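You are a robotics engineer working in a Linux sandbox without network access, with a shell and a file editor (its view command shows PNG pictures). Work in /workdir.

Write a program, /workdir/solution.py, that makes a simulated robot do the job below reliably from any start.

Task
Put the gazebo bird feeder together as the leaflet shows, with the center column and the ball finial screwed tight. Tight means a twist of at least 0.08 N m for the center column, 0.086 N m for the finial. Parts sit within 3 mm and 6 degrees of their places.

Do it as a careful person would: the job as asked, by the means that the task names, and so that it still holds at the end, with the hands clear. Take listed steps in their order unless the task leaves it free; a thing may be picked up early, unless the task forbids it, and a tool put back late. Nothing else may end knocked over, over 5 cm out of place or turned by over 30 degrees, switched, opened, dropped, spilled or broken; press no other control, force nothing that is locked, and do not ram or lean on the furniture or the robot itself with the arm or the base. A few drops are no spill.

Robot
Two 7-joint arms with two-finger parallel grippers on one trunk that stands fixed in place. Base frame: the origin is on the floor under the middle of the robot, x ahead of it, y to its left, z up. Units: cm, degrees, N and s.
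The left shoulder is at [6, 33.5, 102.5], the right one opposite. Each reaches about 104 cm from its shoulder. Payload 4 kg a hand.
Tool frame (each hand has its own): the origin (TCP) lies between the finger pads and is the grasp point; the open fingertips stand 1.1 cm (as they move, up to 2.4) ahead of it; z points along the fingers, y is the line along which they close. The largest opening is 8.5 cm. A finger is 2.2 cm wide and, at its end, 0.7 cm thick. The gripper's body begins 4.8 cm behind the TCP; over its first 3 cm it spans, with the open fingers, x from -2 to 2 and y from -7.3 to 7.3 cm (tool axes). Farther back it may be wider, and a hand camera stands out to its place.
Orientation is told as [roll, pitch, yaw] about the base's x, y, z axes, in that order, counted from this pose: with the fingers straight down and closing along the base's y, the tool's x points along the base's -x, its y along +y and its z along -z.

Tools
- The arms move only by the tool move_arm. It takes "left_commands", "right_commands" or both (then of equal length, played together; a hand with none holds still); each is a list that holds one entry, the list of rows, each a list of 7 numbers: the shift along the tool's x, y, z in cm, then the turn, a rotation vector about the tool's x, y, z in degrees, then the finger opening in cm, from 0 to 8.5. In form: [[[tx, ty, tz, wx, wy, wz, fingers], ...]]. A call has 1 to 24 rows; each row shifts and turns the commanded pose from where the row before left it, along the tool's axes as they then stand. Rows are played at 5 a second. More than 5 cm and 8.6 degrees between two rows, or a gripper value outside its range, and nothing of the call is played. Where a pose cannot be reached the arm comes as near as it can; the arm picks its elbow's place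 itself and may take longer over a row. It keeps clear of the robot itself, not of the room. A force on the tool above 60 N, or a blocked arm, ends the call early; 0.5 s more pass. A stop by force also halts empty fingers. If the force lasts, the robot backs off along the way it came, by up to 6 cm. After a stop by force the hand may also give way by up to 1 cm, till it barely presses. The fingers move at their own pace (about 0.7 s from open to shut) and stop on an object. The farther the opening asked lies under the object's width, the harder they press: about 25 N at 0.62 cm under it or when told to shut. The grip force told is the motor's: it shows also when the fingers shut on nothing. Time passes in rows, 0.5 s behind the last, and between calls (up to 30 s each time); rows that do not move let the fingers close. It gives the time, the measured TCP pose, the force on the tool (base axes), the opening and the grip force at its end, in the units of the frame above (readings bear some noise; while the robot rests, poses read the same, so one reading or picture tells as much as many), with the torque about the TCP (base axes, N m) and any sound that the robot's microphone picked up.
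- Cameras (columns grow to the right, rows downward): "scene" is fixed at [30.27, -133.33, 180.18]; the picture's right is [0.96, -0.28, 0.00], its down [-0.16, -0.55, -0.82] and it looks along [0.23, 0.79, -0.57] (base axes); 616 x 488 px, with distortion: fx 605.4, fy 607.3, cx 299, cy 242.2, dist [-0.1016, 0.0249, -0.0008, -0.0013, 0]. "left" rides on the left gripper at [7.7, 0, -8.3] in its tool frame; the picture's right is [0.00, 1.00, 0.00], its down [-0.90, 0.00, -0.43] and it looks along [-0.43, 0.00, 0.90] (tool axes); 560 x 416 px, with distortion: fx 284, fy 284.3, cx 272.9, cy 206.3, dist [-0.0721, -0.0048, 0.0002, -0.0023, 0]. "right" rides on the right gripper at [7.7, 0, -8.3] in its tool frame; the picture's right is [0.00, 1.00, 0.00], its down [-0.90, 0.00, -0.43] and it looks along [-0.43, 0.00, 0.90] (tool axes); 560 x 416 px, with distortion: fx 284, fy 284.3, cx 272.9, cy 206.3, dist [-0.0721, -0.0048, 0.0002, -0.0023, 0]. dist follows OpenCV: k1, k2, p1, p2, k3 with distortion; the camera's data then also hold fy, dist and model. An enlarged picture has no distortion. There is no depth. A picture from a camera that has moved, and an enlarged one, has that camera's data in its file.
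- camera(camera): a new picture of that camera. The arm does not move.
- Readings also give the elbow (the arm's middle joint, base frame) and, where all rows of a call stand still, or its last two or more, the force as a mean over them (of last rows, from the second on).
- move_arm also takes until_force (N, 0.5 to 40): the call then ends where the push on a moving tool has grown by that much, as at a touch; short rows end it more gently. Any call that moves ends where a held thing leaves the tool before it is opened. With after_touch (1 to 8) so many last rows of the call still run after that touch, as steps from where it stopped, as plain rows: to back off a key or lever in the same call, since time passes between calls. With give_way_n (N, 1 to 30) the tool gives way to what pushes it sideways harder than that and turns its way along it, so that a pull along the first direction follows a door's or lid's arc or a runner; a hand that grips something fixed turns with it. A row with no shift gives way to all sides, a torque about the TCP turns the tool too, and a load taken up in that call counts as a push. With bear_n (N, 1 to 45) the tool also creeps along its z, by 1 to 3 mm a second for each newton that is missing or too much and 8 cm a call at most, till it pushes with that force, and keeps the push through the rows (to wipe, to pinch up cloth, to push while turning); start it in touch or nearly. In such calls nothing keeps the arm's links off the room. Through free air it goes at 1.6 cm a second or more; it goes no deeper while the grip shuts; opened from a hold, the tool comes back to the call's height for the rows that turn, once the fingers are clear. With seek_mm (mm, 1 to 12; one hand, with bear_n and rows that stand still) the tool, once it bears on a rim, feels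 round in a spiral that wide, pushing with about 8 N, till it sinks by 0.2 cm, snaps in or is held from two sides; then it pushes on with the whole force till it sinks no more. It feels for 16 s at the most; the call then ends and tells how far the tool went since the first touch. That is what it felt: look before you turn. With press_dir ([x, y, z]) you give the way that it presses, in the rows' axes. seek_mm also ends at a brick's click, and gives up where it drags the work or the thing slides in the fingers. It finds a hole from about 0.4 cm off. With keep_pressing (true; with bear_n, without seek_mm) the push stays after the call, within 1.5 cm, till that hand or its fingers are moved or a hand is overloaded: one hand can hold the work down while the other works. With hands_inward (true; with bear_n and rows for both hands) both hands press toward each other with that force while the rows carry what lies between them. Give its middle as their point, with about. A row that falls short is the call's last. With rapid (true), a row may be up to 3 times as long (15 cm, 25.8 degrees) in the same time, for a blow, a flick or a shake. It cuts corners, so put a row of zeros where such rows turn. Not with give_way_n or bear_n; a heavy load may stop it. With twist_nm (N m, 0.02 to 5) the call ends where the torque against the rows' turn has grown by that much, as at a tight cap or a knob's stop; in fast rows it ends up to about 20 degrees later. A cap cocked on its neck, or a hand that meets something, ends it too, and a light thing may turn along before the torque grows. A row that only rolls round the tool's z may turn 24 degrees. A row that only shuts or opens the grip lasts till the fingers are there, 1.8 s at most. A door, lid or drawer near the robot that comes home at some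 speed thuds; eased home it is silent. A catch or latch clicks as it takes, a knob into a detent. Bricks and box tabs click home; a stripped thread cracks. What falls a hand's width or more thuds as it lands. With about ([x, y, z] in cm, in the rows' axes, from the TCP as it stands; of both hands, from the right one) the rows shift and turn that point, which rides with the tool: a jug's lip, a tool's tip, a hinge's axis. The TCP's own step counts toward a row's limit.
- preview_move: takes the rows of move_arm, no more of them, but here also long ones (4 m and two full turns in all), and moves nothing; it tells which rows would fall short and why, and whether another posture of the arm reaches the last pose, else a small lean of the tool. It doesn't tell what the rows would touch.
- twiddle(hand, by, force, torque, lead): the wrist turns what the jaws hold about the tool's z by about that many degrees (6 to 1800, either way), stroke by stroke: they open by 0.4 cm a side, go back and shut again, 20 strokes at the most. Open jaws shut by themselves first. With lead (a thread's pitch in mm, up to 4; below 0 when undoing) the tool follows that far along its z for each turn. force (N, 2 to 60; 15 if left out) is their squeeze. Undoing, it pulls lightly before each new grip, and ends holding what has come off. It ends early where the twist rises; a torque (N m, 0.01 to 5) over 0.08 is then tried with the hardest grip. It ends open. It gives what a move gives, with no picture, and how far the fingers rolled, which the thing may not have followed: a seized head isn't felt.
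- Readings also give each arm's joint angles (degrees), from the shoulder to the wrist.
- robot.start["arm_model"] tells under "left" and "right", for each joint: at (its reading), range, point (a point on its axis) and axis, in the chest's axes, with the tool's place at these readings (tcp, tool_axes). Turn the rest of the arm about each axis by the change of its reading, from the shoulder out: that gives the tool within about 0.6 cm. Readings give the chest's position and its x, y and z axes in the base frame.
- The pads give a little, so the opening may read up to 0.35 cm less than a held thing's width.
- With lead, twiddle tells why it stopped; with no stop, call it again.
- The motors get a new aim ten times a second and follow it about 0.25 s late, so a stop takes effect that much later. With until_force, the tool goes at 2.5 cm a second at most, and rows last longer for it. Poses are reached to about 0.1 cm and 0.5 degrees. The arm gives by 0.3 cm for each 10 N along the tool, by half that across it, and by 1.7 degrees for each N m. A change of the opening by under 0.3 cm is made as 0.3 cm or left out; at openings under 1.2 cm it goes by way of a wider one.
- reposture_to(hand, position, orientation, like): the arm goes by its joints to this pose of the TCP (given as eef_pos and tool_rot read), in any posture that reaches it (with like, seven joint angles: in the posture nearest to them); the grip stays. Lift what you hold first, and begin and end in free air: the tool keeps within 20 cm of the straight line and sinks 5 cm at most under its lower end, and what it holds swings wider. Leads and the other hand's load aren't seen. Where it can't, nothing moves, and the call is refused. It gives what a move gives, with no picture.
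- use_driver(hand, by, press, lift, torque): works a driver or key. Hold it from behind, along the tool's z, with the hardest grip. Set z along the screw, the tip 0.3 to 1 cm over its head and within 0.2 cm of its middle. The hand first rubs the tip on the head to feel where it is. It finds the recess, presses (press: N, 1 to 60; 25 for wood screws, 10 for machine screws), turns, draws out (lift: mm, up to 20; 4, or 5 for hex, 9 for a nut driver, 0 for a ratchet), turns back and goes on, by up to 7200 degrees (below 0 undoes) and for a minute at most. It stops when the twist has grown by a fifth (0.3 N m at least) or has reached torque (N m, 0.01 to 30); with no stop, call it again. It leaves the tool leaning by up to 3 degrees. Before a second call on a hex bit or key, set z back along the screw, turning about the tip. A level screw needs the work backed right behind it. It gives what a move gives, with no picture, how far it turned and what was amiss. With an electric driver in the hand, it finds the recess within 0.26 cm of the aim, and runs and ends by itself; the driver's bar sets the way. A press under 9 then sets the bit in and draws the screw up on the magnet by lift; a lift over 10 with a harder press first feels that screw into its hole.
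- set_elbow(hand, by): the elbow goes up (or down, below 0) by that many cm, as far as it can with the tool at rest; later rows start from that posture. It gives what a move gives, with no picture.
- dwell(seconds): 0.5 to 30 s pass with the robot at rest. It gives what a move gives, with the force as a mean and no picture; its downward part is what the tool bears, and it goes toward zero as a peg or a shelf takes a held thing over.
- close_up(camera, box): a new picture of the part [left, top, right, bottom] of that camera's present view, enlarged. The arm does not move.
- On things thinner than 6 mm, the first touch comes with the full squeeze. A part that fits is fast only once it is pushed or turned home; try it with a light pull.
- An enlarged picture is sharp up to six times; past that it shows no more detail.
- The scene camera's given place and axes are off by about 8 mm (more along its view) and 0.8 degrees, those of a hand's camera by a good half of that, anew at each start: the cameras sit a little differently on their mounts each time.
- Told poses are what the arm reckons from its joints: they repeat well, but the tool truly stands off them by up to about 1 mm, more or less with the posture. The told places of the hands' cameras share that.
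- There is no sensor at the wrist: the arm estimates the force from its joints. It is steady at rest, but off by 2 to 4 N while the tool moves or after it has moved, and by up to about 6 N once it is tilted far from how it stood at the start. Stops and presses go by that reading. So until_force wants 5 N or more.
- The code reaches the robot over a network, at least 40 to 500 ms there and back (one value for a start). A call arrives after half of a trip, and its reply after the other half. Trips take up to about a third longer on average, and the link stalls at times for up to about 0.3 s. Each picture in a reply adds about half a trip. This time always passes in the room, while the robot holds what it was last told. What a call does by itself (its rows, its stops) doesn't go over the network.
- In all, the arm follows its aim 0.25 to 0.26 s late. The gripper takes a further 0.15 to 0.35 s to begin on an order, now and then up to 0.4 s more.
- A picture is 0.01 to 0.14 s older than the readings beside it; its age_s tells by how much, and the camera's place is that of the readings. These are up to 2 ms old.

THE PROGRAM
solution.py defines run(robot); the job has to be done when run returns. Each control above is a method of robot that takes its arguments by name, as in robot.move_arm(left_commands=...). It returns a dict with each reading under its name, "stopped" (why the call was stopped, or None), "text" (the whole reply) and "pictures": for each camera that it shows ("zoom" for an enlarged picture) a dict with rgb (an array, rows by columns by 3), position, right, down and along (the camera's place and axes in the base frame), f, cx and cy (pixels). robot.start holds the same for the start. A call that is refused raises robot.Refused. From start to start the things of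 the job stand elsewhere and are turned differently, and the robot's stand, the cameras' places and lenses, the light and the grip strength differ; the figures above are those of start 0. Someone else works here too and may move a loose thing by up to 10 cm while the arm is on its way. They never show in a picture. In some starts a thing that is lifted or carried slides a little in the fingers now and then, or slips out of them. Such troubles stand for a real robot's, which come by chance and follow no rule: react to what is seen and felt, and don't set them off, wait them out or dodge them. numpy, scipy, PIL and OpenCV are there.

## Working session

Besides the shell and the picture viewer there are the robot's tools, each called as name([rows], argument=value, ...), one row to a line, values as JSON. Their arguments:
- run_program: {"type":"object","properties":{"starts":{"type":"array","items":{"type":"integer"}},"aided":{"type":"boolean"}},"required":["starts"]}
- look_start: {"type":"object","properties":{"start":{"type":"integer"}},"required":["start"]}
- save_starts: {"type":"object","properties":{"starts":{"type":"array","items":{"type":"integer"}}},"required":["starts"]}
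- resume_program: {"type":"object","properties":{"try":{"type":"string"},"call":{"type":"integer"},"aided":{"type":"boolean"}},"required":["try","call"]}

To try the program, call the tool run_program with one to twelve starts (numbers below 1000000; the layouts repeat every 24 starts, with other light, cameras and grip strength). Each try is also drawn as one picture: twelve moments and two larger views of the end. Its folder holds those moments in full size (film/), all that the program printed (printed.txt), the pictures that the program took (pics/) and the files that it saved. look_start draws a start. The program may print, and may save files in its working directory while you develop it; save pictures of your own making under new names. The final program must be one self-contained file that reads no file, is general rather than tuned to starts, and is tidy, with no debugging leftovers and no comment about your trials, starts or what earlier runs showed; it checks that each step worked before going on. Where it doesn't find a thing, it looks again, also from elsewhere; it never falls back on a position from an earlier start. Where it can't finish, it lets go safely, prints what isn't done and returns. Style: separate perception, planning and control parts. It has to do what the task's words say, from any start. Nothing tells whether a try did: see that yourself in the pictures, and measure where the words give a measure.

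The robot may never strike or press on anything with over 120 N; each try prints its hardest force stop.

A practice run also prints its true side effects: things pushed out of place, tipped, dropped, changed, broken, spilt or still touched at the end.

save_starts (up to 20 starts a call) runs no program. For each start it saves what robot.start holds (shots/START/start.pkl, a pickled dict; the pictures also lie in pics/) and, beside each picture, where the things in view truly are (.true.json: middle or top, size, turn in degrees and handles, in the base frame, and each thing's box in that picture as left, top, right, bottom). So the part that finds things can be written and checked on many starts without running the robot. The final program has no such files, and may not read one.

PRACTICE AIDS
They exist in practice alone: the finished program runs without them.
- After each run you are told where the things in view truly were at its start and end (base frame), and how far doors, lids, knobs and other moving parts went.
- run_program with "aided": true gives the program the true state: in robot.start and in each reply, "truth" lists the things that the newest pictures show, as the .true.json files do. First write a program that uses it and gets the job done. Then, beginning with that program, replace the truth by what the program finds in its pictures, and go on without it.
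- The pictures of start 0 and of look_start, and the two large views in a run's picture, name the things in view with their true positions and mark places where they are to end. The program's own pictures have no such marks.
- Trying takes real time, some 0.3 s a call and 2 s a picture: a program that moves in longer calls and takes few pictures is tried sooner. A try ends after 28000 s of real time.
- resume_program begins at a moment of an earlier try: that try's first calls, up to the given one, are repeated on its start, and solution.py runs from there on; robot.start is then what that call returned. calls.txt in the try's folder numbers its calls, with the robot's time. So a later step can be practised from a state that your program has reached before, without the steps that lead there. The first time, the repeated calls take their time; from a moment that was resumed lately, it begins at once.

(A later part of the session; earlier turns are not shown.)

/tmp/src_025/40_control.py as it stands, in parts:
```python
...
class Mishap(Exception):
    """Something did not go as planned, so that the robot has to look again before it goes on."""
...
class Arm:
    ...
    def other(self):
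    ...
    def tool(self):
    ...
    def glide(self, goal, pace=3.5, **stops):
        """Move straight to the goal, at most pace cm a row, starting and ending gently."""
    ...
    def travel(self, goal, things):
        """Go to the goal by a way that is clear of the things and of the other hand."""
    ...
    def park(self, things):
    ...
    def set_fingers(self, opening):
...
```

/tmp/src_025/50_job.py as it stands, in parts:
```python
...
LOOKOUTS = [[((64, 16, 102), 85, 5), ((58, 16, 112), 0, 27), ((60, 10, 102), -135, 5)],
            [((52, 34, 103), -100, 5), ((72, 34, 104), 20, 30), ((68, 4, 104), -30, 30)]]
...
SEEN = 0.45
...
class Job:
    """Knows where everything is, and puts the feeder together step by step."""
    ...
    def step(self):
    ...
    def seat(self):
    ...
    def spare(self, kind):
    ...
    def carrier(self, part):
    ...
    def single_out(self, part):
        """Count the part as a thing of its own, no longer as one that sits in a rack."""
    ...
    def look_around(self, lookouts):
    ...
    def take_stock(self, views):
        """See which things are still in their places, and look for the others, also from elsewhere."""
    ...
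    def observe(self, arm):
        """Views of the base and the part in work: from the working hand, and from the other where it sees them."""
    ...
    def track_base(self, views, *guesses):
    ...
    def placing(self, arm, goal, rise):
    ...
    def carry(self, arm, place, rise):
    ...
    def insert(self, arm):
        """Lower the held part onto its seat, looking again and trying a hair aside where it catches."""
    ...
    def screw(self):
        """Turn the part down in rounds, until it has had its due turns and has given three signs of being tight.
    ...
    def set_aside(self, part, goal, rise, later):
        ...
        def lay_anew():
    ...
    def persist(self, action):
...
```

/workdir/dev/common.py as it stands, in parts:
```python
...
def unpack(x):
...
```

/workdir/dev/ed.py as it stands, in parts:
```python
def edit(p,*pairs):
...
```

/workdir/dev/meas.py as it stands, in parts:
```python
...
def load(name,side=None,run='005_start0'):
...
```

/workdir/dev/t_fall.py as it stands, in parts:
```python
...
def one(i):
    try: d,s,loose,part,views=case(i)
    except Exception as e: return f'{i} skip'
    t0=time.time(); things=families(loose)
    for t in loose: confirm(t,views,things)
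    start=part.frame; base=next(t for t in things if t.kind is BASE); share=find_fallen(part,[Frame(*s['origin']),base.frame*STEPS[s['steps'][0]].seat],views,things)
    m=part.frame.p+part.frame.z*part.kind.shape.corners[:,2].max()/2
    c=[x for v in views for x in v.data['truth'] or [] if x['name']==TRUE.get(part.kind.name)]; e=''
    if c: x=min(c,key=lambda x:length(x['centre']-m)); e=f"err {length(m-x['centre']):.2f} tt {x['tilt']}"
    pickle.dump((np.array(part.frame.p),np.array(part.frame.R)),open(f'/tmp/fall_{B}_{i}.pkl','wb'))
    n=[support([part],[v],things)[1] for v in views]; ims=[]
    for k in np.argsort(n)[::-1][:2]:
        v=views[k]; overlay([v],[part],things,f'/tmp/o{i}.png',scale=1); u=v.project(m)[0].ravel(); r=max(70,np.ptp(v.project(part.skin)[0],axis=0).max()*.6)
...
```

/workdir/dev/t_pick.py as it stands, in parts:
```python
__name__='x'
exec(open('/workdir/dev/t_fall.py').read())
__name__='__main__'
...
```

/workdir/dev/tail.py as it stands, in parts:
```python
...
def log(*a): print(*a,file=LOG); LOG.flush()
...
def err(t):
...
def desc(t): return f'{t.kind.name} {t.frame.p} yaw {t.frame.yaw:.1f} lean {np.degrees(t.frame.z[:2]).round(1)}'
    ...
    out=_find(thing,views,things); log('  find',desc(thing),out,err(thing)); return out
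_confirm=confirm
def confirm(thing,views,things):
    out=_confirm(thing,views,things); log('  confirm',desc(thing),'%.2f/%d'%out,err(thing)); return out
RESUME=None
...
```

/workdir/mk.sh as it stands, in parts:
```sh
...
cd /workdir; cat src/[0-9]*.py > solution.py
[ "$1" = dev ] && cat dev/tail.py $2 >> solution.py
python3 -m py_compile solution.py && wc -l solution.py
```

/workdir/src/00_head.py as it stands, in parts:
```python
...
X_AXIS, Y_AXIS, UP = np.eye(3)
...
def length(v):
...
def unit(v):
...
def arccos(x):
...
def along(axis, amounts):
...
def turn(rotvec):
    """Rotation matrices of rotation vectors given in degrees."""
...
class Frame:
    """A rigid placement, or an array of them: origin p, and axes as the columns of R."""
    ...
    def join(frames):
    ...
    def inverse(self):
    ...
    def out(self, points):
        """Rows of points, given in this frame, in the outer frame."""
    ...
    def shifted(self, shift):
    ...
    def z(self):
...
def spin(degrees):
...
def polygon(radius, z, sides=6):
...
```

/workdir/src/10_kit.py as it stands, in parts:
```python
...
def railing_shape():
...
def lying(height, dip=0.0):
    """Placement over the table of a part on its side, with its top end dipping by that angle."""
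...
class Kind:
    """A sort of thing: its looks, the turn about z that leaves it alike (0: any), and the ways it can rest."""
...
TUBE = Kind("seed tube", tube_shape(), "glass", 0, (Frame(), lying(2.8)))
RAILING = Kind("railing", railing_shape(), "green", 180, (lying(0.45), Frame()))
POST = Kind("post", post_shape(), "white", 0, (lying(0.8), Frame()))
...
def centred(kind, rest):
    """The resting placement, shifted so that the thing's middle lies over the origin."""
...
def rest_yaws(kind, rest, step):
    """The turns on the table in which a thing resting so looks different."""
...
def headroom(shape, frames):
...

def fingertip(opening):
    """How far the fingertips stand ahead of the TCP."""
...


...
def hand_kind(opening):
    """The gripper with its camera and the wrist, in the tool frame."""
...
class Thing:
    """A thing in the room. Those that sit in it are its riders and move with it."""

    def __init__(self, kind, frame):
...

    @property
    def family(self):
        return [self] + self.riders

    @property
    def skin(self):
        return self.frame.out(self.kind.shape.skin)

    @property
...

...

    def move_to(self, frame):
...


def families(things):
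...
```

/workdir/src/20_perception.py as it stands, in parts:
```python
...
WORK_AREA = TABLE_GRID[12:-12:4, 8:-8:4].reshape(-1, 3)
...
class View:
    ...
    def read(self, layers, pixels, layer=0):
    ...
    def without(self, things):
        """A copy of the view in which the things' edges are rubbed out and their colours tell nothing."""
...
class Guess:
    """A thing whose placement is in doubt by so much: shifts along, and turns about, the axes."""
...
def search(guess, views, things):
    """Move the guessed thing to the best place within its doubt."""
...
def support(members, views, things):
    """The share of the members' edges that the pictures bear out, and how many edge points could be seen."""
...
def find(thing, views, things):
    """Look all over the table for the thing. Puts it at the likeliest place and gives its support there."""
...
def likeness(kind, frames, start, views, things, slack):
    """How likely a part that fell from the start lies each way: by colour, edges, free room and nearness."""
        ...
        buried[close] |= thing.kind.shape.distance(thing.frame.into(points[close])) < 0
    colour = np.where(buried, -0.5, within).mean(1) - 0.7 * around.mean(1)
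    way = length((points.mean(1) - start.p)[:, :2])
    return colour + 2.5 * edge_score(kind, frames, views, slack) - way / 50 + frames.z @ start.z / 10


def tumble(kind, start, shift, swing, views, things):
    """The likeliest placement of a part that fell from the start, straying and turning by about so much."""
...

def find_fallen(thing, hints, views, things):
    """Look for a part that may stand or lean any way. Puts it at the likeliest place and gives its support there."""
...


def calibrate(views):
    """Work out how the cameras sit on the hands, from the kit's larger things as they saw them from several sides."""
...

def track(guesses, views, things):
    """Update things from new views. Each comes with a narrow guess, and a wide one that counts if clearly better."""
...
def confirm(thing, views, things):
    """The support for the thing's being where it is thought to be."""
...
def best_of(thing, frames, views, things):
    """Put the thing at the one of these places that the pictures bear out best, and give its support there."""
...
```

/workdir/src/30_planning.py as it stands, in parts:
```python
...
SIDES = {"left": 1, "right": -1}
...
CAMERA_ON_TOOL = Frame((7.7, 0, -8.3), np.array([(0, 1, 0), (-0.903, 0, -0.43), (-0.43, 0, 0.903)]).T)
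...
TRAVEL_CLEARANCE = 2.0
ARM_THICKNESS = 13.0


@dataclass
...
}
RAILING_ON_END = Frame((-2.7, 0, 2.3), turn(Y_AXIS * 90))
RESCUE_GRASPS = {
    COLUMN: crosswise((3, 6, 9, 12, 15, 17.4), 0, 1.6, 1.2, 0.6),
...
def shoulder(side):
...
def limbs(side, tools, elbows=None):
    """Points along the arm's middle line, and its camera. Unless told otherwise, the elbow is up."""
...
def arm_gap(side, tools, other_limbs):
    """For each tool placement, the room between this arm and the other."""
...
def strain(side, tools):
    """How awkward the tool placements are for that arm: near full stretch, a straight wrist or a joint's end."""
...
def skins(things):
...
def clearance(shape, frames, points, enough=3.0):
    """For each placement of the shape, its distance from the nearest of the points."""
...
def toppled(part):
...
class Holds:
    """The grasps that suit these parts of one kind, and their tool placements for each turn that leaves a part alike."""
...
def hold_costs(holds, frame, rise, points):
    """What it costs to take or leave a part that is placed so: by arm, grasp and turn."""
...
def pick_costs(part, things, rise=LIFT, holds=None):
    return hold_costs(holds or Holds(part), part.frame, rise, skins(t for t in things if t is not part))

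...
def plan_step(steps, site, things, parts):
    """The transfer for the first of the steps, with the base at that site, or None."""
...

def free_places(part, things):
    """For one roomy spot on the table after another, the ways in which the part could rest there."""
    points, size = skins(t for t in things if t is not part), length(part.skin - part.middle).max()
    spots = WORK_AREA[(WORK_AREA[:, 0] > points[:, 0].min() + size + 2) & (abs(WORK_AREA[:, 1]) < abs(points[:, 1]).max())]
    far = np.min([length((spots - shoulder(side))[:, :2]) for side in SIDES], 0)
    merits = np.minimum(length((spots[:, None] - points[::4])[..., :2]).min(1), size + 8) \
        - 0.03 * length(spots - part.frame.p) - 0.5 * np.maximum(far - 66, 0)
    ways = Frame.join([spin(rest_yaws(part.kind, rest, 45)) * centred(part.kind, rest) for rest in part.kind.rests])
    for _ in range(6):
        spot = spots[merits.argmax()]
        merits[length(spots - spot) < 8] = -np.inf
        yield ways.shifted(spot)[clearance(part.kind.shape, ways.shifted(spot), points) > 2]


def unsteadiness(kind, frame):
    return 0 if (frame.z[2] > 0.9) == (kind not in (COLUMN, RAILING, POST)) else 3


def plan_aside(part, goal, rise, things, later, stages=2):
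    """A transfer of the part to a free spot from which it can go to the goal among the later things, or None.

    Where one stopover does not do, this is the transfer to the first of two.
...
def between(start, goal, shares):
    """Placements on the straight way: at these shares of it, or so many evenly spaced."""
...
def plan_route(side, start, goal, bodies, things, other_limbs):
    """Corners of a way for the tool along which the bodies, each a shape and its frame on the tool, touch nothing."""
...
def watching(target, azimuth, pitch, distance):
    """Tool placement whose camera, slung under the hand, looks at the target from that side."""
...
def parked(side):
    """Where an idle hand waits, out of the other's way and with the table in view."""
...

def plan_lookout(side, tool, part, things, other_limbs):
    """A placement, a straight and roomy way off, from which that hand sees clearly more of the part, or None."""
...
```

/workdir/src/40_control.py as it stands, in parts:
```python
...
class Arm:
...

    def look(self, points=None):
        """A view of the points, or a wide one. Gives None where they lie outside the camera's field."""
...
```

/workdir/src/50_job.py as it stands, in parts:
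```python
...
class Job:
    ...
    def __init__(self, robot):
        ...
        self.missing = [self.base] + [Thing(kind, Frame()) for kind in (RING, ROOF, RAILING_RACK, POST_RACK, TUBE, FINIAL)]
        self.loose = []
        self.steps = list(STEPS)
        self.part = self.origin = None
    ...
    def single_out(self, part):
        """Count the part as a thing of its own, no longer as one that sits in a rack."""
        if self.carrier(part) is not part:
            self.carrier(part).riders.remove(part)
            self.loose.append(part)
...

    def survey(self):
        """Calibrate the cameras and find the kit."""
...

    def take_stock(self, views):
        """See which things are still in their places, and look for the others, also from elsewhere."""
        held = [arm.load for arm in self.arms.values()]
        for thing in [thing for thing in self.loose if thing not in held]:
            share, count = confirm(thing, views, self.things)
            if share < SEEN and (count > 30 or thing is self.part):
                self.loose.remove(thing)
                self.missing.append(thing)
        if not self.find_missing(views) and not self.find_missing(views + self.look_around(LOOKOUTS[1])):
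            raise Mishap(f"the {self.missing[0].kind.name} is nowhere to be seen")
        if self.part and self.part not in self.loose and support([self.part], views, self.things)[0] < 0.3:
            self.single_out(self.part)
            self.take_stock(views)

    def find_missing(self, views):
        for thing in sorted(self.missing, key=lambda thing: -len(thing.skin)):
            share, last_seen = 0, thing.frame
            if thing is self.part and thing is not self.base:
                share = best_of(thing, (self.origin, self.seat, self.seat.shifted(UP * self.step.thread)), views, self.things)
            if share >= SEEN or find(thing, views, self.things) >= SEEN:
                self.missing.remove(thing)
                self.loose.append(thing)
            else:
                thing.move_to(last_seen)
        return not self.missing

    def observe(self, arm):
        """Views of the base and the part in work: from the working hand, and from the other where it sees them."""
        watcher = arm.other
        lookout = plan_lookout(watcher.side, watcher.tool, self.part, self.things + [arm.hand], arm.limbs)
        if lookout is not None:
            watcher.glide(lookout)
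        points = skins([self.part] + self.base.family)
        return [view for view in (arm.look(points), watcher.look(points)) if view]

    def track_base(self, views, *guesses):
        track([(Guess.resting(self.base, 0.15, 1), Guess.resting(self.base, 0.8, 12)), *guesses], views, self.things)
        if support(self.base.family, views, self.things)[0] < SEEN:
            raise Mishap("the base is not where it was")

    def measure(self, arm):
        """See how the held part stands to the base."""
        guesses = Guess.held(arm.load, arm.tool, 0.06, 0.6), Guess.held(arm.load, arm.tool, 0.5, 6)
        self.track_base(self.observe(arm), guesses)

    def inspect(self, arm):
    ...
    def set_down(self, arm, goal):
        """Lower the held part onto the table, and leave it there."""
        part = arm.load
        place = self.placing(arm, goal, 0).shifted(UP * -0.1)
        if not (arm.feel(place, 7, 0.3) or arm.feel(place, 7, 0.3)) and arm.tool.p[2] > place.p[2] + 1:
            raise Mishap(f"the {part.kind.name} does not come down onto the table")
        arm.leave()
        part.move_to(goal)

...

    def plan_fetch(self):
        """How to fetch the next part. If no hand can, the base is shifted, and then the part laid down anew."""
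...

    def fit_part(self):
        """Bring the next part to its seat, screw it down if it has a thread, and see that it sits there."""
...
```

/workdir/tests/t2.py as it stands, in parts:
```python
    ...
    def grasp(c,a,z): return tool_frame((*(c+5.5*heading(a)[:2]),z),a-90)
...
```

```bash
cd /workdir && cat >> dev/ed.py <<'EOF'
def cut(f,a,b,new):
    s=open(f).read(); i=s.index(a); j=s.index(b,i); open(f,'w').write(s[:i]+new+s[j:])
EOF
cat > /tmp/e.py <<'EOF'
import sys,re; sys.path.insert(0,'dev')
from ed import edit,cut
edit('src/10_kit.py',('''RAILING = Kind("railing", railing_shape(), "green", 180, (lying(0.45), Frame()))''','''RAILING_ON_END = Frame((-2.7, 0, 2.3), turn(Y_AXIS * 90))
RAILING = Kind("railing", railing_shape(), "green", 180, (lying(0.45), Frame(), RAILING_ON_END))'''),
('''def fingertip(opening):''','''def grounded(shape, frame):
    """The placement, put on the table if it is just over or under it."""
    gap = headroom(shape, frame)
    return frame.shifted(UP * -gap * (gap < 0.3))


def fingertip(opening):'''))
f='src/30_planning.py'
edit(f,('''RAILING_ON_END = Frame((-2.7, 0, 2.3), turn(Y_AXIS * 90))
''',''),
('''    return hold_costs(holds or Holds(part), part.frame, rise, skins(t for t in things if t is not part))''',
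'''    frame = grounded(part.kind.shape, part.frame)
    return hold_costs(holds or Holds(part), frame, rise, skins(t for t in things if t is not part))'''))
cut(f,'def free_places','def unsteadiness','''def free_places(part, things):
    """For one roomy spot on the table after another, the ways in which the part could rest there."""
    points = skins(t for t in things if t is not part)
    spots = WORK_AREA[abs(WORK_AREA[:, 1]) < abs(points[:, 1]).max()]
    far = np.min([length((spots - shoulder(side))[:, :2]) for side in SIDES], 0)
    room = length((spots[:, None] - points[::4])[..., :2]).min(1)
    inside = np.minimum(spots[:, 0] - points[:, 0].min() - 2, BACK_OF_WORK_AREA - spots[:, 0])
    options = []
    for rest in part.kind.rests:
        ways = spin(rest_yaws(part.kind, rest, 45)) * centred(part.kind, rest)
        size = max(length(ways[0].out(part.kind.shape.skin)[:, :2]).max(), 3)
        merits = np.minimum(room, size + 8) - 0.03 * length(spots - part.frame.p) - 0.5 * np.maximum(far - 66, 0)
        options.append((ways, np.where(inside > size, merits, -np.inf)))
    for _ in range(7):
        frames = Frame.join([ways.shifted(spots[merits.argmax()]) for ways, merits in options])
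        yield frames[clearance(part.kind.shape, frames, points) > 2]
        for _, merits in options:
            merits[length(spots - spots[merits.argmax()]) < 9] = -np.inf


''')
edit(f,('''ARM_THICKNESS = 13.0
''','''ARM_THICKNESS = 13.0
BACK_OF_WORK_AREA = 85.0
'''),
('''def plan_lookout(side''','''def plan_tour(side, target, eyes, things, other_limbs):
    """Placements, high over the table, from which that hand sees the target from other sides than those eyes did."""
    azimuths, pitches, distances = np.mgrid[0:360:20, -45:61:15, 30:51:10].reshape(3, -1)
    tools, hand = watching(target, azimuths, pitches, distances[:, None]), hand_kind(8.5).shape
    tools = tools[(strain(side, tools) < 1) & (arm_gap(side, tools, other_limbs) > 8) & (headroom(hand, tools) > 25)
                  & (tools.out(hand.corners)[..., 0].max(1) < BACK_OF_WORK_AREA)]
    tools = tools[clearance(hand, tools, skins(things), 6.0) > 5]
    sights, taken, tour = (tools * CAMERA_ON_TOOL).p - target, [UP] + [unit(eye - target) for eye in eyes], []
    for _ in range(min(len(tools), 3)):
        tour.append(np.argmax(arccos(unit(sights) @ np.transpose(taken)).min(1) - length(sights) / 2))
        taken.append(unit(sights[tour[-1]]))
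    return tools[tour]


def plan_lookout(side'''))
f='src/20_perception.py'
edit(f,('np.where(buried, -0.5, within).mean(1)','(within * ~buried).mean(1)'),
('way = length((points.mean(1) - start.p)[:, :2])','way = length((points - start.p)[..., :2]).min(1)'))
cut(f,'def find_fallen','def calibrate','''def find_fallen(thing, start, hints, views, things):
    """Look for a part that fell from the start: at the hinted places, and standing or leaning any way around it.

    Puts it at the likeliest place and gives its support there.
    """
    kind, leftovers, findings = thing.kind, [view.without(things) for view in views], []

    def weigh(bonus):
        share, count = support([thing], leftovers, things)
        share *= count / (count + 10)
        findings.append((bonus + 3 * share + likeness(kind, thing.frame[None], start, leftovers, things, 0.1)[0], thing.frame))

    middle = Frame(kind.shape.skin.mean(0) * UP)
    upsets = middle * Frame(R=turn(along(Y_AXIS, np.arange(0, 360, 90 if kind is RAILING else 180)))) * middle.inverse()
    landings = [tumble(kind, start, *spread, leftovers, things) for spread in ((1.5, 5), (2, 25), (4, 120), (10, 120))]
    for frame in Frame.join([landing * upsets for landing in landings + [thing.frame]]):
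        thing.move_to(frame)
        for doubt in ((0.3, 0.3, 0.8, 4, 4, 4), (0.15, 0.15, 0.4, 2, 2, 2)):
            search(Guess(thing, thing.frame * middle, doubt), leftovers, things)
        weigh(0)
    for frame in hints:
        thing.move_to(frame)
        confirm(thing, leftovers, things)
        weigh(0.25)
    thing.move_to(grounded(kind.shape, max(findings, key=lambda finding: finding[0])[1]))
    return best_of(thing, [thing.frame], views, things)


''')
f='src/50_job.py'
edit(f,('''        self.loose = []
''','''        self.loose, self.lifted = [], set()
'''),
('''    def survey(self):''','''    def look_closely(self, thing):
        """Views of a thing and of what lies around it, from all sides."""
        views, things = [], self.things + [thing]
        for side, arm in self.arms.items():
            if not arm.load:
                for lookout in plan_tour(side, thing.middle, [view.camera.p for view in views], things, arm.other.limbs):
                    arm.travel(lookout, things)
                    views.append(arm.look(np.vstack([thing.skin + shift for shift in polygon(7, 0)])))
                arm.park(things)
        return [view for view in views if view]

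    def survey(self):'''))
cut(f,'    def take_stock','    def observe','''    def take_stock(self, views):
        """See which things are still in their places, and look for the others, also from elsewhere."""
        held = [arm.load for arm in self.arms.values()]
        for thing in [thing for thing in self.loose if thing not in held]:
            share, count = confirm(thing, views, self.things)
            if self.may_have_fallen(thing) or share < SEEN and (count > 30 or thing is self.part):
                self.loose.remove(thing)
                self.missing.append(thing)
        if not self.find_missing(views) and not self.find_missing(views + self.look_around(LOOKOUTS[1])):
            self.lifted.update(thing for thing in self.missing if thing.frame.p.any() and not thing.kind.contents)
            raise Mishap(f"the {self.missing[0].kind.name} is nowhere to be seen")
        if self.part and self.part not in self.loose and support([self.part], views, self.things)[0] < 0.3:
            self.single_out(self.part)
            self.take_stock(views)

    def may_have_fallen(self, thing):
        return thing in self.lifted and thing is not self.base and (thing is self.part or thing in self.missing)

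    def find_missing(self, views):
        for thing in sorted(self.missing, key=lambda thing: (self.may_have_fallen(thing), -len(thing.skin))):
            last_seen = thing.frame
            share = find(thing, views, self.things)
            if self.may_have_fallen(thing):
                share = self.trace(thing, last_seen, views)
            if share >= SEEN:
                self.missing.remove(thing)
                self.loose.append(thing)
            else:
                thing.move_to(last_seen)
        return not self.missing

    def trace(self, part, start, views):
        """Find out how a part has landed: roughly from the views, and then from close by. Gives its support."""
        hints = [part.frame]
        if part is self.part:
            hints += [self.origin, self.seat, self.seat.shifted(UP * self.step.thread)]
        if find_fallen(part, start, hints, views, self.things) < SEEN:
            part.move_to(start.shifted(UP * -headroom(part.kind.shape, start)))
        return find_fallen(part, start, hints, self.look_closely(part) or views, self.things)

''')
edit(f,('''        if self.carrier(part) is not part:
            self.carrier(part).riders''','''        self.lifted.add(part)
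        if self.carrier(part) is not part:
            self.carrier(part).riders'''),
('''        guesses = Guess.held(arm.load, arm.tool, 0.06, 0.6), Guess.held(arm.load, arm.tool, 0.5, 6)
        self.track_base(self.observe(arm), guesses)
''','''        self.track_base(self.observe(arm), arm.load_guesses)
'''),
('''        part = arm.load
        place = self.placing(arm, goal, 0).shifted(UP * -0.1)
''','''        part = arm.load
        if unsteadiness(part.kind, goal):
            track([arm.load_guesses], self.observe(arm), self.things)
            arm.glide(self.placing(arm, goal, 0).shifted(UP * 1.5), 0.7)
        place = self.placing(arm, goal, 0).shifted(UP * -0.1)
'''))
cut(f,'    def plan_fetch','    def fit_part','''    def lay_anew(self, part):
        return self.set_aside(part, self.seat, self.step.entry, [thing for thing in self.things if thing is not part])

    def plan_fetch(self):
        """How to fetch the next part, a stray one first. If no hand can, it is laid down anew or the base is shifted."""
        parts = self.spare(self.step.kind)
        for part in [part for part in parts if part in self.lifted]:
            for tries_left in (2, 1, 0):
                transfer = plan_step(self.steps[:1], self.base.frame, self.things, [part])
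                if transfer and transfer.cost < 5 or not (tries_left and toppled(part) and self.lay_anew(part)):
                    break
            if transfer:
                return transfer
        for remedy in (self.make_room, lambda: self.lay_anew(parts[0]), None):
            transfer = plan_step(self.steps, self.base.frame, self.things, parts)
            if transfer:
                return transfer
            if remedy:
                remedy()
        raise Mishap(f"no hand can bring the {self.step.kind.name} to its seat")

''')
edit('src/40_control.py',('''    def look(self, points''','''    @property
    def load_guesses(self):
        """That the load sits in the fingers as it did, and that it has slid."""
        return Guess.held(self.load, self.tool, 0.06, 0.6), Guess.held(self.load, self.tool, 0.5, 6)

    def look(self, points'''))
edit('dev/tail.py',("_confirm=confirm\n","""_ff=find_fallen
def find_fallen(thing,*a):
    DEV['quiet']=1; out=_ff(thing,*a); DEV['quiet']=0; log('  fallen',desc(thing),'tilt %.0f sup %.2f'%(arccos(thing.frame.z[2]),out),err(thing),'| call',DEV['n']); return out
_confirm=confirm
"""),("out=_confirm(thing,views,things); log(","out=_confirm(thing,views,things); DEV.get('quiet') or log("))
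edit('dev/t_fall.py',("find_fallen(part,[","find_fallen(part,start,["))
EOF
python3 /tmp/e.py; cat > dev/x_drop.py <<'EOF'
def RESUME(job):
    rng=np.random.default_rng(int(abs(job.arms['left'].tool.p).sum()*1000))
    job.survey(); job.persist(job.make_room)
    todo={17,16,15,12,9,6,3,2,1}; carry=Job.carry; screw=Job.screw
    def dropping(self,arm,place,rise):
        if arm.load and len(self.steps) in todo:
            todo.discard(len(self.steps)); things=[t for t in self.things if t is not arm.load]
            bodies=[(hand_kind(round(arm.width,1)).shape,Frame()),(arm.load.kind.shape,arm.tool.inverse()*arm.load.frame)]
            route=plan_route(arm.side,arm.tool,place.shifted(UP*rise),bodies,things,arm.other.limbs)
            s=max(0,rng.uniform(-0.25,1 if len(self.steps) not in (16,1) else 0.3))*len(route)
            for c in route[:int(s)]: arm.glide(c)
            if s: arm.glide(between(arm.tool,route[int(s)],np.array([s%1]))[0])
            log('INJECT drop',desc(arm.load),'share %.2f'%(s/len(route)),'| call',DEV['n']); o=arm.opening
            arm.set_fingers(round(arm.grasp.width+0.6,1)); arm.set_fingers(o)
        return carry(self,arm,place,rise)
    Job.carry=dropping; Job.screw=lambda self: screw(self) if len(self.steps)>1 else None
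    while job.steps:
        try: job.persist(job.fit_part); log('INJECT ok',len(job.steps))
        except (RuntimeError,Mishap):
            log('INJECT failed',job.step.kind.name); print('FAILED',job.step.kind.name,len(job.steps)); break
    print('done')
import builtins
def print(*a,**k):
    if not (a and str(a[0]).startswith('Looking')): builtins.print(*a,**k)
EOF
grep -n "wind\|find\|holds" dev/mock.py | cut -c1-200
```

```text
33:def wind(self,axis,hold,sweep,strokes):
37:Arm.wind=wind
```

```bash
cd /workdir && sed -n 33,37p dev/mock.py && sed -i '37i\    return 0' dev/mock.py && timeout 400 python3 dev/mr.py 1 2 2>&1 | tail -8 | cut -c1-250; timeout 170 python3 dev/t_pick.py 025 0 17 27 33
```

```text
def wind(self,axis,hold,sweep,strokes):
    j=JOB; h=j.part.frame.p[2]-j.seat.p[2]
    j.base.move_to(Frame.upright(j.base.frame.p+np.r_[RNG.normal(0,.4,2),0],j.base.frame.yaw+RNG.uniform(-30,30))); j.part.move_to(j.seat)
    if OUT[-1][:2]!='sw': OUT.append(f'sw{sweep:.0f}')
Arm.wind=wind
1 [73.  7.] [65.  4.]   [aside] fin-r6 bas-l0 col-l0 sw90 tub-r1 rai-l4 rai-r3 rai-l4 rai-r3 rai-l4 rai-r4 pos-l1 pos-l0 pos-l1 pos-r1 pos-l2 pos-l1 rin-r1 roo-l1 fin-r2 sw90 OK 33s
2 [77. -8.] [64. -8.]   [aside] fin-r4 bas-r0 col-l0 sw90 tub-r1 rai-r3 rai-r4 rai-l4 rai-r2 rai-l4 rai-r3 pos-r1 pos-r1 pos-r1 pos-l1 pos-l1 pos-l0 rin-r1 roo-l1 fin-l1 sw90 OK 36s
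0 cent 90: aside 7.8 z 1 2s | 17 rail 84: aside 3.3 z 0 2s | 27 post 89: aside 6.8 z 0 5s | 33 rail 90: aside 6.1 z 0 23s
```

```bash
cd /workdir && timeout 300 python3 dev/t_fall.py 025 0 2 11 16 4 13 && cat > /tmp/t.py <<'EOF'
exec(open('/workdir/dev/common.py').read())
s=pickle.load(open('/workdir/runs/025_start72/s0062.pkl','rb')); things=families([unpack(x) for x in s['world']])
for tg in ((55,35,84),(70,0,78),(56,-20,77),(78,-45,75),(82,20,75),(66,5,95)):
    eyes=[]; tg=np.array(tg,float)
    for side,o in (('left','right'),('right','left')):
        tour=plan_tour(side,tg,eyes,things,limbs(o,parked(o))); eyes+=list((tour*CAMERA_ON_TOOL).p)
        last=parked(side); n=[]
        for t in list(tour)+[parked(side)]:
            r=plan_route(side,last,t,[(hand_kind(8.5).shape,Frame())],things,limbs(o,parked(o))); n.append(None if r is None else (len(r),int(r.p[:,2].min()))); last=t
        print(tg,side,[tuple(e) for e in ((tour*CAMERA_ON_TOOL).p-tg).astype(int).tolist()],n)
EOF
python3 /tmp/t.py
```

```text
0 cent [71.9 21.8 74.8] tilt 90 sup 0.51/703 like 1.30 
2 rail  tilt 4 sup 0.67/431 like 1.43 err 0.38 tt 0
11 rail  tilt 83 sup 0.61/387 like 1.48 err 0.84 tt 0
16 rail  tilt 0 sup 0.60/272 like 1.34 err 0.13 tt 0
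4 post  tilt 0 sup 0.67/246 like 0.87 err 0.17 tt 0
13 post  tilt 89 sup 0.45/347 like 0.91 err 31.80 tt 90
[55. 35. 84.] left [(-6, 34, 19), (-26, -22, 19), (-40, 14, 24)] [(1, 101), (2, 101), (3, 106), (1, 110)]
[55. 35. 84.] right [(6, -34, 19), (-4, -24, 43), (-6, -34, 19)] [(1, 101), (1, 116), (2, 101), (1, 110)]
[70.  0. 78.] left [(-28, 0, 28), (-18, -6, 34), (-10, 0, 38)] [(2, 101), (2, 101), (1, 105), (2, 110)]
[70.  0. 78.] right [(-4, -27, 28), (-9, -17, 34), (-18, 6, 34)] [(1, 101), (2, 101), (2, 101), (1, 110)]
[ 56. -20.  77.] left [(-33, 12, 35), (-6, 34, 35), (-3, 19, 34)] [(2, 107), (2, 107), (2, 100), (2, 102)]
[ 56. -20.  77.] right [(-17, -30, 35), (10, -17, 34), (-3, -19, 34)] [(1, 107), (1, 103), (1, 100), (2, 110)]
[ 78. -45.  75.] left [] [(1, 110)]
[ 78. -45.  75.] right [(-27, -22, 35), (-17, 30, 35), (-7, 6, 38)] [(1, 105), (2, 105), (1, 102), (1, 110)]
[82. 20. 75.] left [(-19, -16, 43), (-12, 21, 43), (-7, -6, 38)] [(2, 107), (3, 107), (2, 102), (2, 110)]
[82. 20. 75.] right [(-12, -21, 43), (-7, -6, 38)] [(2, 107), (1, 102), (1, 110)]
[66.  5. 95.] left [(-24, -8, 14), (-21, 37, 24), (-11, -9, 25)] [(2, 107), (2, 117), (1, 109), (1, 110)]
[66.  5. 95.] right [(-4, -25, 14), (-24, 8, 14), (-14, 5, 25)] [(1, 107), (4, 103), (1, 109), (1, 110)]
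```

```bash
cd /workdir && cat > /tmp/e.py <<'EOF'
import sys,re; sys.path.insert(0,'dev')
from ed import edit,cut
edit('src/20_perception.py',('- way / 50 +','- (way / 25) ** 2 +'))
cut('src/30_planning.py','def plan_tour','def plan_lookout','''def plan_tour(side, part, eyes, things, other_limbs):
    """Placements, higher than the part could stand, from which that hand sees it from other sides than those eyes."""
    target, hand = part.middle, hand_kind(8.5).shape
    azimuths, pitches, distances = np.mgrid[0:360:20, -45:61:15, 26:47:10].reshape(3, -1)
    tools = watching(target, azimuths, pitches, distances[:, None])
    ahead = tools.out(hand.corners)[..., 0].max(1)
    tools = tools[(strain(side, tools) < 1) & (arm_gap(side, tools, other_limbs) > 8) & (ahead > 40)
                  & (ahead < BACK_OF_WORK_AREA) & (headroom(hand, tools) > np.ptp(part.kind.shape.skin, axis=0).max() + 7)]
    tools = tools[clearance(hand, tools, skins(things), 6.0) > 5]
    sights, taken, tour = (tools * CAMERA_ON_TOOL).p - target, [UP] + [unit(eye - target) for eye in eyes], []
    for _ in range(min(len(tools), 3)):
        tour.append(np.argmax(arccos(unit(sights) @ np.transpose(taken)).min(1) / length(sights)))
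        taken.append(unit(sights[tour[-1]]))
    return tools[tour]


''')
edit('src/50_job.py',('plan_tour(side, thing.middle,','plan_tour(side, thing,'),('self.look_closely(part) or views','self.look_closely(part) + views[:6:3]'))
edit('/tmp/t.py',("plan_tour(side,tg,","plan_tour(side,Thing(POST,Frame(tg-UP*5)),"))
EOF
python3 /tmp/e.py; python3 /tmp/t.py | cut -c1-140; ./mk.sh dev dev/x_drop.py
```

```text
2083 solution.pyTraceback (most recent call last):
  File "/tmp/e.py", line 22, in <module>
    edit('/tmp/t.py',("plan_tour(side,tg,","plan_tour(side,Thing(POST,Frame(tg-UP*5)),"))
    ~~~~^^^^^^^^^^^^^^^^^^^^^^^^^^^^^^^^^^^^^^^^^^^^^^^^^^^^^^^^^^^^^^^^^^^^^^^^^^^^^^^^^
  File "/workdir/dev/ed.py", line 2, in edit
    p='/workdir/'+p; s=open(p).read()
                       ~~~~^^^
FileNotFoundError: [Errno 2] No such file or directory: '/workdir//tmp/t.py'
Traceback (most recent call last):
  File "/tmp/t.py", line 6, in <module>
    tour=plan_tour(side,tg,eyes,things,limbs(o,parked(o))); eyes+=list((tour*CAMERA_ON_TOOL).p)
  File "/workdir/src/30_planning.py", line 472, in plan_tour
    target, hand = part.middle, hand_kind(8.5).shape
                   ^^^^^^^^^^^
AttributeError: 'numpy.ndarray' object has no attribute 'middle'
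```

run_program(starts=[72,73,74,76,78,80], aided=true)

```text
start 72: the program ran to its end; ended at 2918 s after 1273 calls; force stops 0; side effects: none; picture: runs/026_start72/film.png
truly, at the start (base frame, cm): feeder base middle [74.7, -1.3, 75.3], turned 176.0 degrees; gazebo post middle [54.4, 23.5, 80.0], turned -98.0 degrees; gazebo post middle [53.8, 19.1, 80.0], turned -98.0 degrees; gazebo post middle [53.2, 14.7, 80.0], turned -98.0 degrees; shingle roof middle [73.4, 36.1, 78.7], turned -88.0 degrees; gazebo post middle [58.6, 22.9, 80.0], turned -98.0 degrees; gazebo post middle [58.0, 18.5, 80.0], turned -98.0 degrees; gazebo post middle [57.4, 14.2, 80.0], turned -98.0 degrees; eave ring middle [76.8, -27.2, 74.7], turned 37.0 degrees; seed tube middle [74.1, 13.5, 78.8], turned 118.0 degrees; gazebo railing middle [55.1, -10.7, 77.3], turned -86.0 degrees; gazebo railing middle [55.5, -16.9, 77.3], turned -86.0 degrees; gazebo railing middle [55.9, -23.1, 77.3], turned -86.0 degrees; gazebo railing middle [59.5, -10.4, 77.3], turned -86.0 degrees; gazebo railing middle [59.9, -16.6, 77.3], turned -86.0 degrees; gazebo railing middle [60.3, -22.8, 77.3], turned -86.0 degrees
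truly, at the end (base frame, cm): feeder base middle [67.5, 1.4, 75.3], turned -36.0 degrees; gazebo post middle [73.4, -2.9, 80.6], turned -113.0 degrees; gazebo post middle [74.0, 4.3, 80.6], turned 149.0 degrees; gazebo post middle [66.7, -5.8, 80.6], turned -93.0 degrees; shingle roof middle [67.5, 1.3, 90.2], turned -96.0 degrees; gazebo post middle [61.2, 6.3, 80.8], turned -93.0 degrees; gazebo post middle [68.1, 8.5, 80.6], turned -85.0 degrees; gazebo post middle [60.9, -1.7, 80.6], turned -55.0 degrees; eave ring middle [67.4, 1.2, 85.6], turned 26.0 degrees; seed tube middle [67.5, 1.4, 80.0], turned 177.0 degrees; gazebo railing middle [73.7, 0.6, 77.9], turned 84.0 degrees; gazebo railing middle [64.9, 7.0, 77.9], turned 24.0 degrees; gazebo railing middle [63.9, -3.7, 77.9], turned 144.0 degrees; gazebo railing middle [70.0, -4.3, 77.9], turned 23.0 degrees; gazebo railing middle [61.2, 2.0, 77.9], turned -96.0 degrees; gazebo railing middle [71.2, 6.4, 77.9], turned -36.0 degrees
done

start 73: the program ran to its end; ended at 2898 s after 1132 calls; force stops 0; side effects: feeder post2 on the floor; picture: runs/026_start73/film.png
truly, at the start (base frame, cm): feeder base middle [76.0, -10.3, 75.3], turned -173.0 degrees; gazebo post middle [53.2, 19.4, 80.0], turned -93.0 degrees; gazebo post middle [52.9, 15.0, 80.0], turned -93.0 degrees; gazebo post middle [52.7, 10.6, 80.0], turned -93.0 degrees; shingle roof middle [76.3, 20.5, 78.7], turned 20.0 degrees; gazebo post middle [57.4, 19.1, 80.0], turned -93.0 degrees; gazebo post middle [57.1, 14.7, 80.0], turned -93.0 degrees; gazebo post middle [56.9, 10.3, 80.0], turned -93.0 degrees; eave ring middle [68.3, -48.5, 74.7], turned -15.0 degrees; seed tube middle [70.2, -33.7, 78.8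], turned -8.0 degrees; gazebo railing middle [55.9, -17.2, 77.3], turned -103.0 degrees; gazebo railing middle [54.6, -23.2, 77.3], turned -103.0 degrees; gazebo railing middle [53.2, -29.3, 77.3], turned -103.0 degrees; gazebo railing middle [60.2, -18.2, 77.3], turned -103.0 degrees; gazebo railing middle [58.9, -24.2, 77.3], turned -103.0 degrees; gazebo railing middle [57.5, -30.3, 77.3], turned -103.0 degrees
truly, at the end (base frame, cm): feeder base middle [72.5, -7.9, 75.3], turned 173.0 degrees; gazebo post middle [76.8, -2.2, 80.6], turned -97.0 degrees; gazebo post middle [34.7, 10.9, 0.8], turned 71.0 degrees; gazebo post middle [65.4, -7.1, 80.6], turned -127.0 degrees; shingle roof middle [76.3, 20.5, 78.7], turned 20.0 degrees; gazebo post middle [79.6, -8.8, 80.6], turned -112.0 degrees; gazebo post middle [69.7, -1.4, 80.6], turned -127.0 degrees; gazebo post middle [75.3, -14.6, 80.6], turned -68.0 degrees; eave ring middle [68.3, -48.5, 74.7], turned -15.0 degrees; seed tube middle [72.5, -8.0, 80.0], turned -18.0 degrees; gazebo railing middle [71.7, -14.1, 77.9], turned -7.0 degrees; gazebo railing middle [67.5, -4.2, 77.9], turned -127.0 degrees; gazebo railing middle [77.5, -11.7, 77.9], turned -127.0 degrees; gazebo railing middle [78.3, -5.5, 77.9], turned 113.0 degrees; gazebo railing middle [73.2, -1.8, 77.9], turned -7.0 degrees; gazebo railing middle [66.7, -10.4, 77.9], turned 113.0 degrees
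FAILED post 4
done

start 74: the program ran to its end; ended at 3196 s after 1273 calls; force stops 0; side effects: feeder roof on the floor; picture: runs/026_start74/film.png
truly, at the start (base frame, cm): feeder base middle [70.8, 5.5, 75.3], turned -90.0 degrees; gazebo post middle [58.3, 31.5, 80.0], turned -109.0 degrees; gazebo post middle [56.9, 27.3, 80.0], turned -109.0 degrees; gazebo post middle [55.5, 23.2, 80.0], turned -109.0 degrees; shingle roof middle [79.7, 29.6, 78.7], turned 1.0 degrees; gazebo post middle [62.3, 30.1, 80.0], turned -109.0 degrees; gazebo post middle [60.9, 26.0, 80.0], turned -109.0 degrees; gazebo post middle [59.5, 21.8, 80.0], turned -109.0 degrees; eave ring middle [77.0, -32.6, 74.7], turned 169.0 degrees; seed tube middle [73.2, -12.5, 78.8], turned -176.0 degrees; gazebo railing middle [56.0, -18.6, 77.3], turned -82.0 degrees; gazebo railing middle [56.8, -24.7, 77.3], turned -82.0 degrees; gazebo railing middle [57.7, -30.9, 77.3], turned -82.0 degrees; gazebo railing middle [60.4, -18.0, 77.3], turned -82.0 degrees; gazebo railing middle [61.2, -24.1, 77.3], turned -82.0 degrees; gazebo railing middle [62.1, -30.2, 77.3], turned -82.0 degrees
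truly, at the end (base frame, cm): feeder base middle [65.1, 3.2, 75.3], turned 103.0 degrees; gazebo post middle [70.3, 8.1, 80.6], turned -90.0 degrees; gazebo post middle [63.4, 10.2, 80.6], turned -111.0 degrees; gazebo post middle [71.9, 1.2, 80.6], turned -140.0 degrees; shingle roof middle [40.7, -16.5, 4.6], turned 152.0 degrees; gazebo post middle [58.2, 5.3, 80.6], turned -118.0 degrees; gazebo post middle [59.9, -1.7, 80.6], turned -149.0 degrees; gazebo post middle [66.8, -3.8, 80.6], turned -125.0 degrees; eave ring middle [65.1, 3.2, 85.5], turned 103.0 degrees; seed tube middle [65.1, 3.1, 80.0], turned -134.0 degrees; gazebo railing middle [60.8, 7.7, 77.9], turned 43.0 degrees; gazebo railing middle [63.3, -2.7, 77.9], turned 163.0 degrees; gazebo railing middle [59.1, 1.7, 77.9], turned -77.0 degrees; gazebo railing middle [69.4, -1.3, 77.9], turned 43.0 degrees; gazebo railing middle [71.2, 4.6, 77.9], turned -77.0 degrees; gazebo railing middle [66.9, 9.1, 77.9], turned 163.0 degrees
FAILED roof 2
done

start 76: the program ran to its end; ended at 3071 s after 1212 calls; force stops 0; side effects: feeder roof is still touched; picture: runs/026_start76/film.png
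truly, at the start (base frame, cm): feeder base middle [73.2, 0.0, 75.3], turned -82.0 degrees; gazebo post middle [55.8, 26.7, 80.0], turned -103.0 degrees; gazebo post middle [54.9, 22.4, 80.0], turned -103.0 degrees; gazebo post middle [53.9, 18.1, 80.0], turned -103.0 degrees; shingle roof middle [76.6, 27.8, 78.7], turned 91.0 degrees; gazebo post middle [59.9, 25.7, 80.0], turned -103.0 degrees; gazebo post middle [59.0, 21.5, 80.0], turned -103.0 degrees; gazebo post middle [58.0, 17.2, 80.0], turned -103.0 degrees; eave ring middle [78.5, -26.7, 74.7], turned 174.0 degrees; seed tube middle [54.8, 7.8, 78.8], turned -76.0 degrees; gazebo railing middle [54.3, -13.3, 77.3], turned -87.0 degrees; gazebo railing middle [54.6, -19.5, 77.3], turned -87.0 degrees; gazebo railing middle [54.9, -25.7, 77.3], turned -87.0 degrees; gazebo railing middle [58.7, -13.1, 77.3], turned -87.0 degrees; gazebo railing middle [59.0, -19.3, 77.3], turned -87.0 degrees; gazebo railing middle [59.3, -25.5, 77.3], turned -87.0 degrees
truly, at the end (base frame, cm): feeder base middle [66.6, -0.6, 75.3], turned 81.0 degrees; gazebo post middle [73.2, 1.8, 80.6], turned -80.0 degrees; gazebo post middle [72.3, -5.4, 80.6], turned -118.0 degrees; gazebo post middle [65.6, -8.1, 80.6], turned -109.0 degrees; shingle roof middle [51.9, 34.0, 106.9], turned -168.0 degrees; gazebo post middle [67.7, 6.8, 80.6], turned -88.0 degrees; gazebo post middle [61.0, 3.6, 80.6], turned -118.0 degrees; gazebo post middle [59.9, -3.7, 80.6], turned -125.0 degrees; eave ring middle [66.6, -1.5, 86.1], turned 23.0 degrees; seed tube middle [66.5, -0.6, 80.0], turned -69.0 degrees; gazebo railing middle [64.3, 5.2, 77.9], turned 21.0 degrees; gazebo railing middle [62.7, -5.5, 77.9], turned -39.0 degrees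; gazebo railing middle [72.7, -1.5, 77.9], turned -99.0 degrees; gazebo railing middle [68.8, -6.4, 77.9], turned 21.0 degrees; gazebo railing middle [60.4, 0.3, 77.9], turned -99.0 degrees; gazebo railing middle [70.5, 4.2, 77.9], turned 141.0 degrees
FAILED roof 2
done

start 78: the program ran to its end; ended at 1584 s after 650 calls; force stops 0; side effects: none; picture: runs/026_start78/film.png
truly, at the start (base frame, cm): feeder base middle [74.9, 10.7, 75.3], turned 172.0 degrees; gazebo post middle [53.0, 33.9, 80.0], turned -90.0 degrees; gazebo post middle [53.0, 29.5, 80.0], turned -90.0 degrees; gazebo post middle [53.0, 25.1, 80.0], turned -90.0 degrees; shingle roof middle [78.0, 44.6, 78.7], turned -99.0 degrees; gazebo post middle [57.2, 33.9, 80.0], turned -90.0 degrees; gazebo post middle [57.2, 29.5, 80.0], turned -90.0 degrees; gazebo post middle [57.2, 25.1, 80.0], turned -90.0 degrees; eave ring middle [72.5, -24.4, 74.7], turned 175.0 degrees; seed tube middle [69.9, -7.2, 78.8], turned 109.0 degrees; gazebo railing middle [53.8, 0.0, 77.3], turned -89.0 degrees; gazebo railing middle [54.0, -6.2, 77.3], turned -89.0 degrees; gazebo railing middle [54.1, -12.4, 77.3], turned -89.0 degrees; gazebo railing middle [58.2, 0.1, 77.3], turned -89.0 degrees; gazebo railing middle [58.4, -6.1, 77.3], turned -89.0 degrees; gazebo railing middle [58.5, -12.3, 77.3], turned -89.0 degrees
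truly, at the end (base frame, cm): feeder base middle [69.0, 9.3, 75.3], turned 55.0 degrees; gazebo post middle [53.0, 33.9, 80.0], turned -90.0 degrees; gazebo post middle [53.0, 29.5, 80.0], turned -90.0 degrees; gazebo post middle [53.0, 25.1, 80.0], turned -90.0 degrees; shingle roof middle [78.0, 44.6, 78.7], turned -99.0 degrees; gazebo post middle [57.2, 33.9, 80.0], turned -90.0 degrees; gazebo post middle [57.2, 29.5, 80.0], turned -90.0 degrees; gazebo post middle [57.2, 25.1, 80.0], turned -90.0 degrees; eave ring middle [72.5, -24.4, 74.7], turned 175.0 degrees; seed tube middle [69.1, 9.3, 80.0], turned -39.0 degrees; gazebo railing middle [68.5, 3.1, 77.9], turned -5.0 degrees; gazebo railing middle [60.5, 1.3, 76.3], turned 1.0 degrees; gazebo railing middle [69.6, 15.5, 77.9], turned 175.0 degrees; gazebo railing middle [63.9, 12.8, 77.9], turned 55.0 degrees; gazebo railing middle [63.4, 6.6, 77.9], turned -65.0 degrees; gazebo railing middle [74.2, 5.7, 77.9], turned -125.0 degrees
FAILED railing 10
done

start 80: the program ran to its end; ended at 2643 s after 980 calls; force stops 0; side effects: none; picture: runs/026_start80/film.png
truly, at the start (base frame, cm): feeder base middle [68.9, 10.4, 75.3], turned -87.0 degrees; gazebo post middle [54.5, 38.0, 80.0], turned -98.0 degrees; gazebo post middle [53.9, 33.7, 80.0], turned -98.0 degrees; gazebo post middle [53.3, 29.3, 80.0], turned -98.0 degrees; shingle roof middle [74.9, 49.5, 78.7], turned 75.0 degrees; gazebo post middle [58.6, 37.5, 80.0], turned -98.0 degrees; gazebo post middle [58.1, 33.1, 80.0], turned -98.0 degrees; gazebo post middle [57.5, 28.7, 80.0], turned -98.0 degrees; eave ring middle [81.8, -30.2, 74.7], turned -20.0 degrees; seed tube middle [70.6, -9.7, 78.8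], turned -70.0 degrees; gazebo railing middle [57.4, -9.6, 77.3], turned -103.0 degrees; gazebo railing middle [56.0, -15.6, 77.3], turned -103.0 degrees; gazebo railing middle [54.6, -21.7, 77.3], turned -103.0 degrees; gazebo railing middle [61.7, -10.5, 77.3], turned -103.0 degrees; gazebo railing middle [60.3, -16.6, 77.3], turned -103.0 degrees; gazebo railing middle [58.9, -22.6, 77.3], turned -103.0 degrees
truly, at the end (base frame, cm): feeder base middle [63.2, 7.4, 75.3], turned 42.0 degrees; gazebo post middle [61.8, 14.4, 80.6], turned -78.0 degrees; gazebo post middle [18.9, -7.2, 5.4], turned 102.0 degrees; gazebo post middle [56.4, 9.7, 80.6], turned -108.0 degrees; shingle roof middle [74.9, 49.5, 78.7], turned 75.0 degrees; gazebo post middle [64.7, 0.3, 80.6], turned -138.0 degrees; gazebo post middle [68.6, 12.2, 80.6], turned -110.0 degrees; gazebo post middle [57.9, 2.6, 80.6], turned -93.0 degrees; eave ring middle [81.8, -30.2, 74.7], turned -20.0 degrees; seed tube middle [63.3, 7.4, 80.0], turned -55.0 degrees; gazebo railing middle [57.2, 6.1, 77.9], turned -78.0 degrees; gazebo railing middle [67.4, 2.8, 77.9], turned 42.0 degrees; gazebo railing middle [61.3, 1.5, 77.9], turned 162.0 degrees; gazebo railing middle [59.0, 12.0, 77.9], turned 42.0 degrees; gazebo railing middle [69.4, 8.7, 77.9], turned -79.0 degrees; gazebo railing middle [65.1, 13.3, 77.9], turned 162.0 degrees
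FAILED post 4
done
```

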